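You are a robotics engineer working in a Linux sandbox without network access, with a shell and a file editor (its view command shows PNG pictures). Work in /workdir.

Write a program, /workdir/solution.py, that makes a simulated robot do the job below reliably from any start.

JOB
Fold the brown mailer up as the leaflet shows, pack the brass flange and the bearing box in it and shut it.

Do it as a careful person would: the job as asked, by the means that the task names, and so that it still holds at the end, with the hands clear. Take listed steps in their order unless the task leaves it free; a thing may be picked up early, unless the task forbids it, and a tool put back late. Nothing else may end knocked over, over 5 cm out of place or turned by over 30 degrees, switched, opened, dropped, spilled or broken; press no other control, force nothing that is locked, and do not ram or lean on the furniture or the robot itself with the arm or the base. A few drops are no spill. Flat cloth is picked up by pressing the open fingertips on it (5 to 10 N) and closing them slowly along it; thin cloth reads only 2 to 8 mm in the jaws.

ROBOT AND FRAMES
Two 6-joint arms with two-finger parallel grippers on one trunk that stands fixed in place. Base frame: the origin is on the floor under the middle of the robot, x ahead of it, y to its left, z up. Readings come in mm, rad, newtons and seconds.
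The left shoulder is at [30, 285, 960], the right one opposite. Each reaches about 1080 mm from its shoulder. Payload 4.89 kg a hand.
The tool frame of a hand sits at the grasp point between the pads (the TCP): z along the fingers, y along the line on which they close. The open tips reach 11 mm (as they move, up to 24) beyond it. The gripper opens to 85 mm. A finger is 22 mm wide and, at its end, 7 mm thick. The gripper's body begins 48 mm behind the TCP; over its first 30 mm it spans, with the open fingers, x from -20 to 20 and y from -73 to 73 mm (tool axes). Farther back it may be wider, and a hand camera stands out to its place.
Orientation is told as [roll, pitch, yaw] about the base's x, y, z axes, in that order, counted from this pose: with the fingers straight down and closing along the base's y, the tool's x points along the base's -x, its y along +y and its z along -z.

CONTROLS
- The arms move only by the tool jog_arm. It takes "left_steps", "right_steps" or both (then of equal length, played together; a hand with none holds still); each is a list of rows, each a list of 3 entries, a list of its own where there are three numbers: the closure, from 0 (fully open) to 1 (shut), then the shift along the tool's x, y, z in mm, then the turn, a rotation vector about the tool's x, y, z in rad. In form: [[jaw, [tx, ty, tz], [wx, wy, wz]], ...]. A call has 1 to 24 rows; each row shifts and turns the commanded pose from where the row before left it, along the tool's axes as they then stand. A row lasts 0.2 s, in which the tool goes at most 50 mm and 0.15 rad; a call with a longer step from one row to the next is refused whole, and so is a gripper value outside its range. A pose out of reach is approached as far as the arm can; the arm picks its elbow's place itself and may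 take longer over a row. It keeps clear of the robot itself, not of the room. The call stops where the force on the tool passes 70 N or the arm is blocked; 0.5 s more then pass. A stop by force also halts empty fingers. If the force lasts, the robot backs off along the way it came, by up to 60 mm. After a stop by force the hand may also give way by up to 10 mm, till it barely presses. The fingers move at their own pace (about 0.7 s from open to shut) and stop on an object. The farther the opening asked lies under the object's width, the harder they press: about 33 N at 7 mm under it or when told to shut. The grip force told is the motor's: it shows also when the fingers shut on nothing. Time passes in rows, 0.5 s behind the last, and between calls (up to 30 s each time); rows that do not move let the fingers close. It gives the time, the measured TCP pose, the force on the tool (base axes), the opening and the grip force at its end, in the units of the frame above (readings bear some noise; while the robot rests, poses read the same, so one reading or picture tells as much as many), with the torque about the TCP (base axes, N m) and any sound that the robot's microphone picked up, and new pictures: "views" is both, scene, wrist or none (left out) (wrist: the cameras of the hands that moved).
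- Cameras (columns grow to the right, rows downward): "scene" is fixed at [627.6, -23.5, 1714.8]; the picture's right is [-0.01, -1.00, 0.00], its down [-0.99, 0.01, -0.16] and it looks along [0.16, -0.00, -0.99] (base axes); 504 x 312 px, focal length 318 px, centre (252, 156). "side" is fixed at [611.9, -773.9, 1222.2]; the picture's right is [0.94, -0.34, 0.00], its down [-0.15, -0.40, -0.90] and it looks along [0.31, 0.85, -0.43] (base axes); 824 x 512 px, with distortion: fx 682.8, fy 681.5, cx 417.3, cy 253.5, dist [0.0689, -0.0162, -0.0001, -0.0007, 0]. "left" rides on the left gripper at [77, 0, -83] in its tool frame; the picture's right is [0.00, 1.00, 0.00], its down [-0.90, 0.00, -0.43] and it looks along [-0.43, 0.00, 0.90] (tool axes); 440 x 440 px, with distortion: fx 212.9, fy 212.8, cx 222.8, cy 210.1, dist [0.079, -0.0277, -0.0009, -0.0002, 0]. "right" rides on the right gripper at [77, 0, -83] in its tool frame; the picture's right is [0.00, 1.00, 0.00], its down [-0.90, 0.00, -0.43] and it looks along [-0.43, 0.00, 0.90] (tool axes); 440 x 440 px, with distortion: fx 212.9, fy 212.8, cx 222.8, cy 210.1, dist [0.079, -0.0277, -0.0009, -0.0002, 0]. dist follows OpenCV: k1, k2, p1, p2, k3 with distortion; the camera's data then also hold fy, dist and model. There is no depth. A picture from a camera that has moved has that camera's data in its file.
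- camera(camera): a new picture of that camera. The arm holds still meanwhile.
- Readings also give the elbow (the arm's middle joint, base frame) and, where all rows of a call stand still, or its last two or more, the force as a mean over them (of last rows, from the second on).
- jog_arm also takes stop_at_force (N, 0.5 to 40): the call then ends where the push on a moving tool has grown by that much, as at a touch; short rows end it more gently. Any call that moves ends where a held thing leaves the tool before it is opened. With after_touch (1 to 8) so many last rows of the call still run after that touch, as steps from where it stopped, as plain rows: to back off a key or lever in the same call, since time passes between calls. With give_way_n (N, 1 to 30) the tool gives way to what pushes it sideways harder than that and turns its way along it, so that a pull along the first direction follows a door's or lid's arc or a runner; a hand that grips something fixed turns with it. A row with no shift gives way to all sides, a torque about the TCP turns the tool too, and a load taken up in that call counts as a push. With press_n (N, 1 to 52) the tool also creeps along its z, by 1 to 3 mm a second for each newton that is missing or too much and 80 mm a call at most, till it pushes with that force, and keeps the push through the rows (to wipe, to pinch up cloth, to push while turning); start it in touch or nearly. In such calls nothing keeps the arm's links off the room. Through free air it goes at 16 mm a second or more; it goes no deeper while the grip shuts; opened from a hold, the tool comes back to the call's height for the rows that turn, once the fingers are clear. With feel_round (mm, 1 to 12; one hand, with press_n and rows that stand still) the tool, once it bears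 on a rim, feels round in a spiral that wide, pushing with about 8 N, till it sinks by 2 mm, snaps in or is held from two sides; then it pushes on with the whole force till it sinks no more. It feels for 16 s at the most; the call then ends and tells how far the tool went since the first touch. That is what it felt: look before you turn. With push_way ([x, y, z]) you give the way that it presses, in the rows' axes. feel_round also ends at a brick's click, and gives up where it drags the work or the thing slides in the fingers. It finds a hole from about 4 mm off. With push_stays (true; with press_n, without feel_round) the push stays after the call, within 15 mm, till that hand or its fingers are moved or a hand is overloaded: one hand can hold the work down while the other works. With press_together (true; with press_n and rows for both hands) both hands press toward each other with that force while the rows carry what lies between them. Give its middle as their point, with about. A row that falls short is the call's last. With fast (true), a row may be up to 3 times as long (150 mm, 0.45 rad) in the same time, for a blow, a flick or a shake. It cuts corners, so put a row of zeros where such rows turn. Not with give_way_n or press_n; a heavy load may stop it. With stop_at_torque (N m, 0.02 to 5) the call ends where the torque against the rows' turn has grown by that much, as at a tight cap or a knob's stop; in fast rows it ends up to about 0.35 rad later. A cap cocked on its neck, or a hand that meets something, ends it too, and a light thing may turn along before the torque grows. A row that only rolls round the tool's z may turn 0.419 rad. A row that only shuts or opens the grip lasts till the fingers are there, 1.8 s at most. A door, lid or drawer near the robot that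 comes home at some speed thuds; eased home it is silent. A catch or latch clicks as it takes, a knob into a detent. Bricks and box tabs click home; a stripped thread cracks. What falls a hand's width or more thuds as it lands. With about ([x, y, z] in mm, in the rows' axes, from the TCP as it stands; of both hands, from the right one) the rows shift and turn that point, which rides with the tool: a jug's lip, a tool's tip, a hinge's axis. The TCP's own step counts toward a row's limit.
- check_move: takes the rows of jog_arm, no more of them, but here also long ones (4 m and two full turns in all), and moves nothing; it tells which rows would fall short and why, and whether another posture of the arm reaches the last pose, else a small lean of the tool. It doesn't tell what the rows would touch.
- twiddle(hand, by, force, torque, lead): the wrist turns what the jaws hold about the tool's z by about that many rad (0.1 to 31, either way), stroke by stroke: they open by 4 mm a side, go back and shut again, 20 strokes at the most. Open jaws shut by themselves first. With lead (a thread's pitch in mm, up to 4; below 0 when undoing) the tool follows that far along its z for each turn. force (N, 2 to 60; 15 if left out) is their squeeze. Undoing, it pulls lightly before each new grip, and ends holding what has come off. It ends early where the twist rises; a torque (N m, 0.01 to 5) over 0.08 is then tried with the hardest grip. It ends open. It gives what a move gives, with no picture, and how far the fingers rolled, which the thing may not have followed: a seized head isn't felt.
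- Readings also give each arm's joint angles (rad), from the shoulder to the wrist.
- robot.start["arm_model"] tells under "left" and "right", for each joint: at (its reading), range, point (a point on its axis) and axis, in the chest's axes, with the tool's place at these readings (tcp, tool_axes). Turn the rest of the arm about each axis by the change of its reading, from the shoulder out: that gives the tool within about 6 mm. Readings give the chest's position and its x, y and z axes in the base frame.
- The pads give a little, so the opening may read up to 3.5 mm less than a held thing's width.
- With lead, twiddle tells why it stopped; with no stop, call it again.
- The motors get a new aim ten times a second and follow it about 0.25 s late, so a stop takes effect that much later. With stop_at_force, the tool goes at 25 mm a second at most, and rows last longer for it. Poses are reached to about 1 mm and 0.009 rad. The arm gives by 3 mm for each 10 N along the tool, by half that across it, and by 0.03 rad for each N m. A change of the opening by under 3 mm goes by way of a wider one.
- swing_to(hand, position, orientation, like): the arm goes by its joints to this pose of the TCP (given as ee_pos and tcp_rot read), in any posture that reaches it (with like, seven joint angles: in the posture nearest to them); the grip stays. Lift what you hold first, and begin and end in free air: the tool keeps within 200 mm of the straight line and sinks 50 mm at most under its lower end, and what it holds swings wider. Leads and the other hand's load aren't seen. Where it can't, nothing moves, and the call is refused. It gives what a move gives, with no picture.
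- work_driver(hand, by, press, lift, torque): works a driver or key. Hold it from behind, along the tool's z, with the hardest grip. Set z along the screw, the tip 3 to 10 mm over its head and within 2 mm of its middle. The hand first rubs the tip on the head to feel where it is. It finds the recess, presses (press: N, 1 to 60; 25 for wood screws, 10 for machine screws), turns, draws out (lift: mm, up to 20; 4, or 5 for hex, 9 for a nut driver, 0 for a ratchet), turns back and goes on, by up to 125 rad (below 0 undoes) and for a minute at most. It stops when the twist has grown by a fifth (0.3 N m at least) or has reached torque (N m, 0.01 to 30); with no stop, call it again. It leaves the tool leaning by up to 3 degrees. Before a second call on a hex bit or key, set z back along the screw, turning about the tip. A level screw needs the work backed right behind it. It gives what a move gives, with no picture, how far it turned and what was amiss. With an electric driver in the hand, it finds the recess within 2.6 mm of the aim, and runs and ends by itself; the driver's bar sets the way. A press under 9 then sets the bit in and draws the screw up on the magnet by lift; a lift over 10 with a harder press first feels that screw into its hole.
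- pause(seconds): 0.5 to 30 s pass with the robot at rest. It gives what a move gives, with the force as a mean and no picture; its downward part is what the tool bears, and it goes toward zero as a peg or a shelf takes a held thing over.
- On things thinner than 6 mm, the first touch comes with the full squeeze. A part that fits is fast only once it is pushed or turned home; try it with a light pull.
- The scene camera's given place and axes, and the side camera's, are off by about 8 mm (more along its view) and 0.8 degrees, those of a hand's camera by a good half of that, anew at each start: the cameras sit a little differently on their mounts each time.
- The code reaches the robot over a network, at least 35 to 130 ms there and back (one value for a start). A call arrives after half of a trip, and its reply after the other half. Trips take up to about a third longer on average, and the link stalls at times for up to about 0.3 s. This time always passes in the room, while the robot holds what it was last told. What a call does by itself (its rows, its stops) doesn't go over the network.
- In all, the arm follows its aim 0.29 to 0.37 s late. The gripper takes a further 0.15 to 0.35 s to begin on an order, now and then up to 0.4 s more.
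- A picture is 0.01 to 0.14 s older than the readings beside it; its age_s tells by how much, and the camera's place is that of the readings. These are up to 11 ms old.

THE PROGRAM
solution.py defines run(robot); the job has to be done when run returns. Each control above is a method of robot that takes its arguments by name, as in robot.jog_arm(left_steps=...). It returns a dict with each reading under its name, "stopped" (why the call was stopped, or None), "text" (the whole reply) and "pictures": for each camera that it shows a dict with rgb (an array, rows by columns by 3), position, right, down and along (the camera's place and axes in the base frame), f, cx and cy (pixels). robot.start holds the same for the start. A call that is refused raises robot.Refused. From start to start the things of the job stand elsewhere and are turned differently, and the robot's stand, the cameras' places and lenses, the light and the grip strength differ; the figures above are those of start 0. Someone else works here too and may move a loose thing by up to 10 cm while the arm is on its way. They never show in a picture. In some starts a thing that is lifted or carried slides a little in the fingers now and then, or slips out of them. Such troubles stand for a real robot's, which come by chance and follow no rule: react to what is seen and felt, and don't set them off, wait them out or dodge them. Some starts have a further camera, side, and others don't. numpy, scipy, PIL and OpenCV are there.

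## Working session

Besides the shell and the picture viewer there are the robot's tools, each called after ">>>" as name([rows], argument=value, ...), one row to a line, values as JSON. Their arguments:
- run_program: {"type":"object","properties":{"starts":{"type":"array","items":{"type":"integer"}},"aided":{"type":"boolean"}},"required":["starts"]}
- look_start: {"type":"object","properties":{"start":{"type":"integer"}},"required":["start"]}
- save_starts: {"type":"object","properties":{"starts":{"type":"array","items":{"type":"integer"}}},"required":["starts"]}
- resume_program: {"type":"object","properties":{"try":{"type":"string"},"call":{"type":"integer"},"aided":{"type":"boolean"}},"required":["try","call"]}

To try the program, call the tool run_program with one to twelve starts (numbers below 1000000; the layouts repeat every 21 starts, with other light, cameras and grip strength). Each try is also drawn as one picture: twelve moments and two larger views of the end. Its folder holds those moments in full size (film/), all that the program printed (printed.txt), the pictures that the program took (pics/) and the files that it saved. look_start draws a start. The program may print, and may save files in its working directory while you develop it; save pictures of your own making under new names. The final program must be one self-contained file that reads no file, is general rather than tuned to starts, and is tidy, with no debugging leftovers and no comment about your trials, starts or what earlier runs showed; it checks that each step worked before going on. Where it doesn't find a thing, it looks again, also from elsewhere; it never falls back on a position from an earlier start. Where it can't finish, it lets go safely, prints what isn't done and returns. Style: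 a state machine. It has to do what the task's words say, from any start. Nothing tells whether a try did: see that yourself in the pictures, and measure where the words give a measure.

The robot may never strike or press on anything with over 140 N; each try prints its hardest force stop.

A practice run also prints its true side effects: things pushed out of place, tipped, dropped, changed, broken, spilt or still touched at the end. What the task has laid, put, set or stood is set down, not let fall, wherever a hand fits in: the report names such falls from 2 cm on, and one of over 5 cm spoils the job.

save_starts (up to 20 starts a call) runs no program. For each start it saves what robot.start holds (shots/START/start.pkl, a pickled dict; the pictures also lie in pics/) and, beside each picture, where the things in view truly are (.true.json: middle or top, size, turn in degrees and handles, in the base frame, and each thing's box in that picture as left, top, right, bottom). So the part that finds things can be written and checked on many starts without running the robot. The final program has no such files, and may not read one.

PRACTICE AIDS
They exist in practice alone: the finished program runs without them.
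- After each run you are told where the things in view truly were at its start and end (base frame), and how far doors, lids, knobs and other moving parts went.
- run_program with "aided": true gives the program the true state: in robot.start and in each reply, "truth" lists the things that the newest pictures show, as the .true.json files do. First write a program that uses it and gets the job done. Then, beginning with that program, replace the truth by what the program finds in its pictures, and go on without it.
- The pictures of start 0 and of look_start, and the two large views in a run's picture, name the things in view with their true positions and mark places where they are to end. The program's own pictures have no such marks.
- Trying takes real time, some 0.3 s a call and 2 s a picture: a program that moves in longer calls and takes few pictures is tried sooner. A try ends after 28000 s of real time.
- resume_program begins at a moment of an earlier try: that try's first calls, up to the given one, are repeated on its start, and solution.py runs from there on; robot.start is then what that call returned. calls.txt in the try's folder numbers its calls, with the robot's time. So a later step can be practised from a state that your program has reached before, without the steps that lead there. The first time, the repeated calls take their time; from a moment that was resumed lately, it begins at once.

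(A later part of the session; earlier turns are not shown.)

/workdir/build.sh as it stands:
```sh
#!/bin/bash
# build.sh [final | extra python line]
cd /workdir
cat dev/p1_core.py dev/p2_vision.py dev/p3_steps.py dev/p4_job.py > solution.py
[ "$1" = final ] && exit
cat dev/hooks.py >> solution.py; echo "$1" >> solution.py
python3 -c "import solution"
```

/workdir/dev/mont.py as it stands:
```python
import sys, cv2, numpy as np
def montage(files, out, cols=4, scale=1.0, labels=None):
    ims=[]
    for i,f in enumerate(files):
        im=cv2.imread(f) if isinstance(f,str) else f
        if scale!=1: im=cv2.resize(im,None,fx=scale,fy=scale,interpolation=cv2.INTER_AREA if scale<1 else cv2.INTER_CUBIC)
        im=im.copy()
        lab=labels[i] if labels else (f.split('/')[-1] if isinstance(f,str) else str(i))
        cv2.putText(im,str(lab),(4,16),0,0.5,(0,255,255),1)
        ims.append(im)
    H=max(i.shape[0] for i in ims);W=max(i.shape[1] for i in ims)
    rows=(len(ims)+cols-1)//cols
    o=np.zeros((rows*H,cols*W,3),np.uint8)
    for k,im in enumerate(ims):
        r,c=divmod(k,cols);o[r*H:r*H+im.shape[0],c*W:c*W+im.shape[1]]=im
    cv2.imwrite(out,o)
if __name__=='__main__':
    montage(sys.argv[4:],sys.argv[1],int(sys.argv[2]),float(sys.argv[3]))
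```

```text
truly, parts that move: brown mailer left inner wall turns from 90 (shut) to 0 (open) degrees: 0 at the start, 0 to 109.9 on the way, 90 at the end; brown mailer left back ear turns from 90 (shut) to 0 (open) degrees: 0 at the start, -33 to 143.9 on the way, 89.5 at the end; brown mailer left lid wing turns from 90 (shut) to 0 (open) degrees: 0 at the start, 0 to 165.1 on the way, 92.5 at the end; brown mailer left wall top turns from 90 (shut) to 0 (open) degrees: 0 at the start, 0 to 95 on the way, 89.3 at the end; brown mailer left outer wall turns from 90 (shut) to 0 (open) degrees: -0 at the start, -2 to 90.3 on the way, 89.5 at the end; brown mailer left front ear turns from 90 (shut) to 0 (open) degrees: -0 at the start, -30.4 to 145 on the way, 89.5 at the end; brown mailer front wall turns from 90 (shut) to 0 (open) degrees: 0 at the start, -0.1 to 147.6 on the way, 89.1 at the end; brown mailer lid turns from 90 (shut) to 0 (open) degrees: -0 at the start, -2 to 91.3 on the way, 91.2 at the end
The mailer is folded, packed and shut.
```

```bash
cd /workdir; python3 - <<'E'
from PIL import Image, ImageDraw
import glob
ims=[]
for s in range(30,41):
    f=sorted(glob.glob(f'runs/055_start{s}/pics/*_right.png'))[-1]
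    im=Image.open(f).convert('RGB').crop((130,50,320,220)).resize((228,204),Image.LANCZOS); ImageDraw.Draw(im).text((3,3),str(s),fill='yellow'); ims.append(im)
W=Image.new('RGB',(228*6,408))
for i,im in enumerate(ims): W.paste(im,(228*(i%6),204*(i//6)))
W.save('view/a.png')
E
ls runs/055_start39/pics | grep left.png | tr '\n' ' '; ./build.sh "STOP_AT='move_in'"
```

```text
000_left.png 011_left.png 016_left.png 020_left.png 025_left.png 061_left.png 072_left.png 082_left.png 120_left.png 146_left.png 161_left.png 187_left.png 213_left.png 260_left.png 265_left.png 296_left.png 338_left.png 374_left.png 388_left.png 397_left.png 399_left.png 415_left.png 427_left.png 453_left.png 478_left.png 516_left.png 
```

View /workdir/view/a.png

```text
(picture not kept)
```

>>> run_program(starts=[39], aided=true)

```text
start 39: the program ran to its end; ended at 507 s after 256 calls; force stops 0; side effects: none; picture: runs/056_start39/film.png
truly, at the start (base frame, mm): brown mailer middle [834.0, -82.0, 741.0], turned 50.0 degrees; brass flange middle [858.0, -298.0, 748.0], turned -90.0 degrees; brown mailer inside top [831.0, -80.0, 743.0], turned 50.0 degrees; bearing box middle [862.0, 354.0, 749.0], turned -136.0 degrees; brown mailer left inner wall middle [717.0, -223.0, 741.0], turned to 0.0 degrees (shut 90.0, open 0.0); brown mailer left wall top middle [738.0, -198.0, 741.0], turned to 0.0 degrees (shut 90.0, open 0.0); brown mailer left outer wall middle [759.0, -173.0, 741.0], turned to -0.0 degrees (shut 90.0, open 0.0); brown mailer left back ear middle [702.0, -113.0, 741.0], turned to 0.0 degrees (shut 90.0, open 0.0); brown mailer left front ear middle [828.0, -218.0, 741.0], turned to -0.0 degrees (shut 90.0, open 0.0); brown mailer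 left lid wing middle [644.0, -52.0, 741.0], turned to 0.0 degrees (shut 90.0, open 0.0); brown mailer back wall middle [770.0, -29.0, 741.0], turned to -0.0 degrees (shut 90.0, open 0.0); brown mailer front wall middle [898.0, -135.0, 741.0], turned to 0.0 degrees (shut 90.0, open 0.0); brown mailer lid middle [707.0, 23.0, 741.0], turned to -0.0 degrees (shut 90.0, open 0.0); brown mailer tuck flap middle [647.0, 73.0, 741.0], turned to -0.0 degrees (shut 90.0, open 0.0)
truly, at the end (base frame, mm): brown mailer middle [693.0, 0.0, 741.0], turned -90.0 degrees; brass flange middle [944.0, -315.0, 748.0], turned -91.0 degrees; brown mailer inside top [697.0, 0.0, 743.0], turned -90.0 degrees; bearing box middle [862.0, 354.0, 749.0], turned -136.0 degrees; brown mailer right front ear middle [660.0, -85.0, 771.0], turned to 89.4 degrees (shut 90.0, open 0.0); brown mailer right wall top middle [692.0, -85.0, 800.0], turned to 90.7 degrees (shut 90.0, open 0.0); brown mailer left front ear middle [660.0, 85.0, 771.0], turned to 89.4 degrees (shut 90.0, open 0.0); brown mailer left wall top middle [693.0, 85.0, 800.0], turned to 92.7 degrees (shut 90.0, open 0.0); brown mailer right lid wing middle [754.0, -99.0, 853.0], turned to 0.1 degrees (shut 90.0, open 0.0); brown mailer left lid wing middle [755.0, 98.0, 853.0], turned to 0.1 degrees (shut 90.0, open 0.0); brown mailer right outer wall middle [692.0, -89.0, 771.0], turned to 89.5 degrees (shut 90.0, open 0.0); brown mailer left outer wall middle [693.0, 88.0, 771.0], turned to 89.5 degrees (shut 90.0, open 0.0); brown mailer right inner wall middle [692.0, -82.0, 771.0], turned to 88.6 degrees (shut 90.0, open 0.0); brown mailer left inner wall middle [693.0, 81.0, 771.0], turned to 86.6 degrees (shut 90.0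, open 0.0); brown mailer right back ear middle [725.0, -85.0, 771.0], turned to 89.4 degrees (shut 90.0, open 0.0); brown mailer left back ear middle [725.0, 85.0, 771.0], turned to 89.4 degrees (shut 90.0, open 0.0)
truly, parts that move: brown mailer left inner wall turns from 90 (shut) to 0 (open) degrees: 0 at the start, 0 to 109.3 on the way, 86.6 at the end; brown mailer left wall top turns from 90 (shut) to 0 (open) degrees: 0 at the start, 0 to 97.6 on the way, 92.7 at the end; brown mailer left outer wall turns from 90 (shut) to 0 (open) degrees: -0 at the start, -2 to 90.4 on the way, 89.5 at the end; brown mailer left back ear turns from 90 (shut) to 0 (open) degrees: 0 at the start, -27.8 to 144 on the way, 89.4 at the end; brown mailer left front ear turns from 90 (shut) to 0 (open) degrees: -0 at the start, -27.9 to 144.7 on the way, 89.4 at the end; brown mailer left lid wing turns from 90 (shut) to 0 (open) degrees: 0 at the start, 0 to 0.1 on the way, 0.1 at the end; brown mailer back wall turns from 90 (shut) to 0 (open) degrees: -0 at the start, -0.1 to 148.3 on the way, 85.6 at the end; brown mailer front wall turns from 90 (shut) to 0 (open) degrees: 0 at the start, -0.1 to 147 on the way, 85.6 at the end
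The mailer is folded, packed and shut.
```

```bash
cd /workdir && cp dev/final_054.py solution.py; d=$(ls -d runs/0* | tail -1); echo $d; grep -A30 -m1 '^sides' $d/log.txt | cut -c1-200
```

```text
runs/056_start39
sides c179
    206 heard: click, click
  look c222 t=445 [12.7 -0.7] -90.1 q=0.96 err=[-0.3  0.3] -0.1 outer+=90/90 | ear-+=89 ear++=89
sides c222
    245 heard: click, click
  look c256 t=507 [12.5 -0.1] -90.2 q=0.95 err=[-0.5 -0.1] -0.2 outer-=90/90 | ear--=89 ear-+=89 ear++=89
sides c256
```

```bash
cd /workdir; grep -n camera runs/055_start39/calls.txt | awk '{print $1,$2}' | sed 's/^[0-9]*://' | awk '$1>170 && $1<310' | tr '\n' ';'; echo; sed -n 205,236p runs/055_start39/calls.txt | tr '\n' ';'; python3 dev/mont.py view/a.png 3 1.0 runs/055_start39/pics/261_right.png runs/055_start39/pics/260_left.png runs/055_start39/pics/296_left.png
```

```text
177 372.0;178 372.2;220 449.9;221 450.0;225 456.1;226 456.3;254 510.7;255 510.8;294 582.9;295 583.0;
205 426.6 s jog_arm;206 428.4 s jog_arm;207 430.2 s jog_arm;208 431.5 s jog_arm;209 432.9 s jog_arm;210 434.5 s jog_arm;211 437.1 s jog_arm;212 438.4 s jog_arm;213 439.8 s jog_arm;214 440.9 s jog_arm;215 442.9 s jog_arm;216 444.7 s swing_to;217 446.1 s swing_to;218 447.5 s swing_to;219 449.7 s swing_to;220 449.9 s camera;221 450.0 s camera;222 453.3 s jog_arm;223 454.6 s swing_to;224 456.0 s swing_to;225 456.1 s camera;226 456.3 s camera;227 459.8 s jog_arm;228 461.2 s swing_to;229 463.1 s jog_arm;230 464.9 s jog_arm;231 466.0 s jog_arm;232 468.0 s swing_to;233 470.2 s jog_arm;234 472.5 s jog_arm;235 473.9 s jog_arm;236 475.4 s jog_arm;
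```

View /workdir/view/a.png

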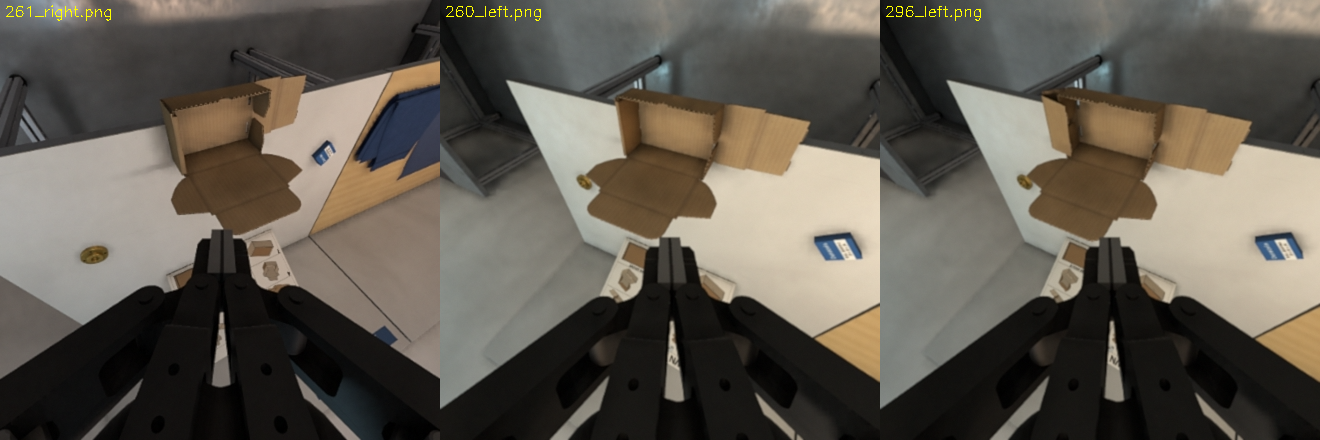

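```bash
cd /workdir && cmp solution.py dev/final_054.py && echo same && wc -l solution.py dev/p*.py && ls runs | tail -5 && cat build.sh
```

```text
same
  1356 solution.py
   232 dev/p1_core.py
   303 dev/p2_vision.py
   482 dev/p3_steps.py
   339 dev/p4_job.py
  2712 total
055_start37
055_start38
055_start39
055_start40
056_start39
#!/bin/bash
# build.sh [final | extra python line]
cd /workdir
cat dev/p1_core.py dev/p2_vision.py dev/p3_steps.py dev/p4_job.py > solution.py
[ "$1" = final ] && exit
cat dev/hooks.py >> solution.py; echo "$1" >> solution.py
python3 -c "import solution"
```

```bash
cd /workdir && cat dev/p4_job.py
```

```text
# ---------------------------------------------------------------- the job

BACK, FRONT = ('wall', 1), ('wall', -1)
ENDS = (1, -1)
WINGS = tuple(('wing', end) for end in ENDS)
MOST_VISITS, MOST_TROUBLES = 20, 6       # for each state


def wall_folds(wall):
    """A raised wall; the side walls bend its ears back a little while it is overfolded."""
    return {('wall', wall): 86.0} | {('ear', wall, end): -15.0 + 4 * wall for end in ENDS}


def side_folds(end):
    return {(part, end): 90.0 for part in ('outer', 'top', 'inner')}


class Job:
    """The state machine. Each state is a method that does a step, checks it and returns the next state's name."""

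    def __init__(self, robot):
        self.arms = Arms(robot)
        self.eyes = Eyes(self.arms)
        self.state = 'survey'
        self.box, self.views = None, []      # the mailer as last seen, and the pictures that showed it
        self.meant = None                    # the mailer as the step under way should leave it
        self.bare_views = []                 # pictures of the table before anything was moved
        self.edge = None                     # base x of the table's front edge
        self.work = None                     # where the mailer lies while its front and back walls are raised,
        self.at_edge = None                  # while its sides are folded,
        self.on_table = None                 # and while it is packed and shut
        self.load = None                     # the item in a hand
        self.done = set()

    def run(self):
        visits, troubles = Counter(), Counter()
        while self.state:
            state = self.state
            visits[state] += 1
            if visits[state] > MOST_VISITS or troubles[state] >= MOST_TROUBLES:
                print(f'Not finished: gave up at "{state}"; this step and those after it are not done.')
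                return
            try:
                self.state = getattr(self, state)()
            except Trouble as trouble:
                print(f'{state}: {trouble}')
                troubles[state] += 1
                if not self.draw_back():
                    print(f'Not finished: the hands could not be drawn back at "{state}".')
                    return
        print('The mailer is folded, packed and shut.')

    def draw_back(self):
        """Sets down what is held, lets go of the card and takes both hands out the way they point."""
        arms = self.arms
        self.views = []
        try:
            for hand in sorted(HANDS, key=lambda h: arms.force(h)[2]):
                arms.aim[hand] = arms.measured(hand)._replace(jaw=arms.aim[hand].jaw)
                if np.linalg.norm(arms.aim[hand].p - standby(hand).p) < 20:
                    continue
                if self.load and self.load.hand == hand and arms.gap(hand) > self.load.grip.shut + 4:
                    arms.go(hand, raised(arms.aim[hand], TABLE + 20 - arms.aim[hand].p[2]), step=5, stop_at_force=5)
                if arms.gap(hand) > 1:
                    arms.grip(hand, arms.gap(hand) + 12)
                with suppress(OutOfReach):
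                    arms.go(hand, backed(arms.aim[hand], 90 if arms.aim[hand].p[2] < 950 else 0), step=15)
                    arms.go(hand, raised(arms.aim[hand], max(0, 1000 - arms.aim[hand].p[2])), step=30)
                arms.stand_by(hand)
        except Trouble:
            return False
        self.load = None
        return True

    # ------------------------------------------------------------ looking

    def expect(self, folds):
        self.meant = self.box.changed(folds)

    def look(self, *free):
        """Finds the mailer: as the last step meant to leave it, sprung half back or as it was. Measures the folds in free."""
        shapes = [self.meant, self.box.halfway_to(self.meant), self.box] if self.meant else [self.box]
        flat = shapes[0].folds[BACK] < 20
        for _ in range(2):
            self.views = self.eyes.from_both_sides(shapes[0].point(*(MIDDLE if flat else (0, 0, 50))))
            fits = [self.fit(shape, free) for shape in shapes + [self.refolded(self.box, free)] * bool(free)]
            best = max(support for _, support in fits)
            if best > 0.6:
                self.box, self.meant = next(box for box, support in fits if support > best - 0.03), None
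                if not flat:
                    self.arms.move({h: [standby(h)] for h in HANDS})
                return self.box
            above = self.eyes.overhead()
            shapes = [search_mailer(above, shape, (200, 250), range(-60, 61, 5)) for shape in shapes]
        raise Trouble('the mailer is not to be seen as it should be')

    def refolded(self, shape, free):
        for name in free:
            shape = likeliest(self.views, [shape] + [shape.changed({name: fold}) for fold in range(-20, 131, 10)])
        return shape

    def fit(self, shape, free):
        shape = search_mailer(self.views, shape, (130, 130), range(-32, 33, 4))
        shape, _ = fit_mailer(self.views, shape, reaches=(10, 6))
        return fit_mailer(self.views, self.refolded(shape, free), free)

    def seen(self, *free):
        """The mailer as the last step's check showed it; it is looked at anew if that step went wrong."""
        return self.box if self.views else self.look(*free)

    def locate(self, item):
        """Where an item lies on the table: from above, else through the hand cameras."""
        table = (self.edge + 220, 50), (250, 600)
        place = find_item(self.eyes.overhead(), item, *table)
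        for y in (-250, 250, 0):
            if place is None:
                hand = 'right' if y < 0 else 'left'
                self.arms.swing(hand, look_pose(vec(self.edge + 170, y, TABLE), (0.4, 0, -1), distance=400))
                place = find_item([self.eyes.take(hand)], item, *table)
                self.arms.stand_by(hand)
        if place is None:
            raise Trouble(f'the {item.name} is not to be seen')
        return place

    def take(self, item, place):
        """Looks at the item from near and from right over it, and picks it up."""
        hand = 'left' if place.origin[1] > self.box.origin[1] else 'right'
        pose = opened(look_pose(place.origin, (0.4, -0.25 * SIDE[hand], -1), distance=220), GRIPS[item].open)
        self.arms.set_out(hand, raised(pose, 40))
        load = None
        for _ in range(4):
            self.arms.go(hand, pose, step=30)
            last, place = place, find_item([self.eyes.take(hand)], item, place.origin[:2], (140, 140))
            if place is None:
                raise Trouble(f'the {item.name} is no longer there')
            settled = load and np.linalg.norm(place.origin - last.origin) < 8
            load = Load(self.arms, hand, item, place, self.box)
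            if settled:
                self.load = load
                load.pick_up()
                return load
            pose = load.over(80, 25)
        raise Trouble(f'the {item.name} does not lie still')

    def lies_at(self, goal, slack=1):
        box = self.seen()
        return np.all(np.abs([*(box.origin - goal.origin)[:2], wrap(box.yaw - goal.yaw)]) < slack * vec(5, 25, 2.5))

    def bring_to(self, goal, state, then):
        if self.lies_at(goal):
            return then
        self.meant = Mailer(*goal.origin[:2], goal.yaw, self.box.folds)
        move_mailer(self.arms, self.box, goal)
        self.look()
        return state

    # ------------------------------------------------------------ states

    def survey(self):
        """Finds the blank and the table's edge, and calibrates the cameras on the blank."""
        self.arms.move({h: [opened(raised(self.arms.aim[h], 20), 0)] for h in HANDS})
        self.arms.stand_by(*HANDS)
        views = self.eyes.overhead()
        box, support = fit_mailer(views, search_mailer(views, Mailer(800, 50, 0), (300, 450), range(0, 360, 5)))
        close = self.eyes.from_both_sides(box.point(*MIDDLE) if support > 0.5 else vec(800, 50, TABLE),
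                                          ((-65, 300), (65, 300), (0, 350)))
        box, _ = fit_mailer(close, search_mailer(close, box, (200, 200), range(0, 360, 5)))
        box, _ = fit_mailer(close, box, calibrate=True)
        self.box, support = fit_mailer(close + views, box, calibrate=True, reaches=(16, 12, 8, 5, 3, 3))
        if support < 0.7:
            raise Trouble('the flat blank is not to be seen')
        self.edge = find_table_edge(views, 620, 170)
        self.views = self.eyes.from_both_sides(vec(self.edge + 110, 30, TABLE))
        self.edge = find_table_edge(self.views, self.edge, 15)
        self.bare_views = views + close + self.views
        yaw = 0 if abs(self.box.yaw) <= 90 else 180
        self.work = Frame(self.edge + 32, np.clip(self.box.point(*MIDDLE)[1], -20, 40) - MIDDLE[1] * cos(yaw), yaw)
        self.at_edge, self.on_table = Frame(self.edge + 12, 0, -90), Frame(self.edge + 58, -30, -90)
        return 'clear_table'

    def leeway(self, points):
        """How far these points are outside what the blank and the hands will sweep over."""
        first, last = self.box.point(*MIDDLE), self.work.point(*MIDDLE)
        turning = vec(self.edge + 105, last[1], TABLE)
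        track = np.concatenate([np.linspace(first, turning, 6), [last, self.at_edge.origin]])
        return np.linalg.norm(np.asarray(points)[..., None, :2] - track[:, :2], axis=-1).min(-1) - BLANK_RADIUS - 50

    def clear_table(self):
        """Sets an item aside if it lies where the blank will be turned."""
        for item in (FLANGE, BEARING_BOX):
            place = self.locate(item)
            if self.leeway(place.origin) > 0:
                continue
            plan = Plan((self.edge + 180, 50), (200, 600), 5, 0)
            room = cv2.distanceTransform(find_bare_table(self.bare_views, plan), cv2.DIST_L2, 5) * plan.cell
            hand = 'left' if place.origin[1] > self.box.origin[1] else 'right'
            lack = (np.maximum(0, 15 - self.leeway(plan.points)) + np.maximum(0, 70 - room)
                    + np.maximum(0, self.edge + 80 - plan.points[..., 0]))
            cost = 10 * lack + np.linalg.norm(plan.points - place.origin, axis=-1)
            cost[(room < 40) | ~in_reach(hand, plan.points + 60 * UP, -UP, 15)] = np.inf
            if not np.isfinite(cost.min()):
                raise Trouble(f'there is no room to set the {item.name} aside')
            spot = plan.points.reshape(-1, 3)[np.argmin(cost)]
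            if np.linalg.norm(spot - place.origin) < 12:
                continue
            load = self.take(item, place)
            spot = Frame(*spot[:2], load.place.yaw)
            load.carry(load.at(spot, 0, 0, CARRY))
            load.set_down(spot, 0, 0, 0)
            self.load, self.views = None, []
            self.arms.stand_by(load.hand)
            return 'clear_table'
        self.views = []
        return 'drag'

    def drag(self):
        if self.lies_at(self.work):
            self.arms.stand_by(*HANDS)
            return 'back_wall'
        self.meant = drag_blank(self.arms, self.box, self.work, self.edge)
        self.look()
        return 'drag'

    def back_wall(self):
        box = self.seen(BACK, 'lid')
        if box.folds[BACK] < 10 and not self.lies_at(self.work, 2):
            return 'drag'
        self.expect(wall_folds(1))
        raise_wall(self.arms, box, 1)
        if self.look(BACK, 'lid').folds[BACK] < 72:
            raise Trouble('the back wall does not stand')
        return 'front_wall'

    def front_wall(self):
        box = self.seen(FRONT)
        self.expect(wall_folds(-1))
        raise_wall(self.arms, box, -1)
        if self.look(FRONT, BACK).folds[FRONT] < 72:
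            raise Trouble('the front wall does not stand')
        return 'turn_round'

    def turn_round(self):
        return self.bring_to(self.at_edge, 'turn_round', 'ears')

    def ears(self):
        end = next((end for end in ENDS if ('ears', end) not in self.done), None)
        if end is None:
            return 'sides'
        if not self.lies_at(self.at_edge, 2.5):
            return 'turn_round'
        self.expect({('ear', wall, end): 82 for wall in (-1, 1)})
        fold_ears(self.arms, self.box, end)
        self.look(BACK)
        self.done.add(('ears', end))
        return 'ears'

    def sides(self):
        end = next((end for end in ENDS if ('side', end) not in self.done), None)
        if end is None:
            return 'move_in'
        self.seen(*side_folds(end))
        if not self.lies_at(self.at_edge, 2.5):
            return 'turn_round'
        clicks = self.arms.clicks
        self.expect(side_folds(end) | {BACK: 85.5, FRONT: 88})
        fold_side(self.arms, self.box, end, true_up=end == ENDS[0])
        if self.look(('outer', end)).folds['outer', end] < 80:
            raise Trouble('the side wall has sprung back')
        if self.arms.clicks < clicks + 2 and ('pressed', end) not in self.done:
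            self.done.add(('pressed', end))
            raise Trouble('the tabs were not heard to click home')
        self.done.add(('side', end))
        return 'sides'

    def move_in(self):
        return self.bring_to(self.on_table, 'move_in', 'pack')

    def pack(self):
        """The bearing box is set down near the middle and pushed to the left; the flange goes beside it."""
        box = self.seen('lid', *WINGS)
        if not self.lies_at(self.on_table, 2.5):
            return 'move_in'
        for item, drop_x, goal_x in (BEARING_BOX, -10, -35), (FLANGE, 27, 27):
            place = find_item(self.views, item, box.origin[:2], (60, 85), CARD)
            if place is None:
                self.put_in(item, drop_x)
            elif (goal_x - box.local(place.origin)[0]) * np.sign(goal_x) > 5:
                push_along(self.arms, 'left', box, item, box.local(place.origin), goal_x)
            else:
                continue
            self.look('lid', *WINGS)
            return 'pack'
        return 'wings'

    def put_in(self, item, x):
        """Carries the item low over the table, round the lid's wing, and lifts it only over the side wall."""
        box = self.box
        load = self.take(item, self.locate(item))
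        at_x, at_y, _ = box.local(load.place.origin)
        end, y = -SIDE[load.hand], 3
        if end * at_x < 215:
            load.carry(load.at(Frame(*box.point(215 * end, at_y, 0)[:2], load.place.yaw), 0, 0, CARRY))
        load.carry(*[load.at(box, *point) for point in (
            (215 * end, -5, CARRY), (175 * end, -5, CARRY), (150 * end, -5, 86), (x, -5, 86), (x, y, 60))])
        load.set_down(box, x, y, CARD)
        self.load = None
        leave_box(self.arms, load.hand, box)

    def wings(self):
        box = self.seen('lid', *WINGS)
        if not self.lies_at(self.on_table, 2.5):
            return 'move_in'
        self.expect(dict.fromkeys(WINGS, 95))
        fold_wings(self.arms, box)
        box = self.look('lid', *WINGS)
        if min(box.folds[wing] for wing in WINGS) < 84:
            raise Trouble('a wing does not stay folded')
        return 'lid'

    def lid(self):
        box = self.seen('lid', 'tuck')
        self.expect({BACK: 90, 'lid': 90, 'tuck': 90})
        way = brace_back_wall(self.arms, box)
        angle = min(Lid(box).angle, 140)
        if box.folds['tuck'] < 45 or angle < 104:
            crease_lid(self.arms, box)
            angle = 106
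        shut_lid(self.arms, box, angle)
        self.arms.go('left', *way[::-1], step=20)
        self.arms.stand_by('left')
        if self.look('lid', 'tuck').folds['lid'] < 80:
            raise Trouble('the lid does not stay shut')
        return None


def run(robot):
    Job(robot).run()
```

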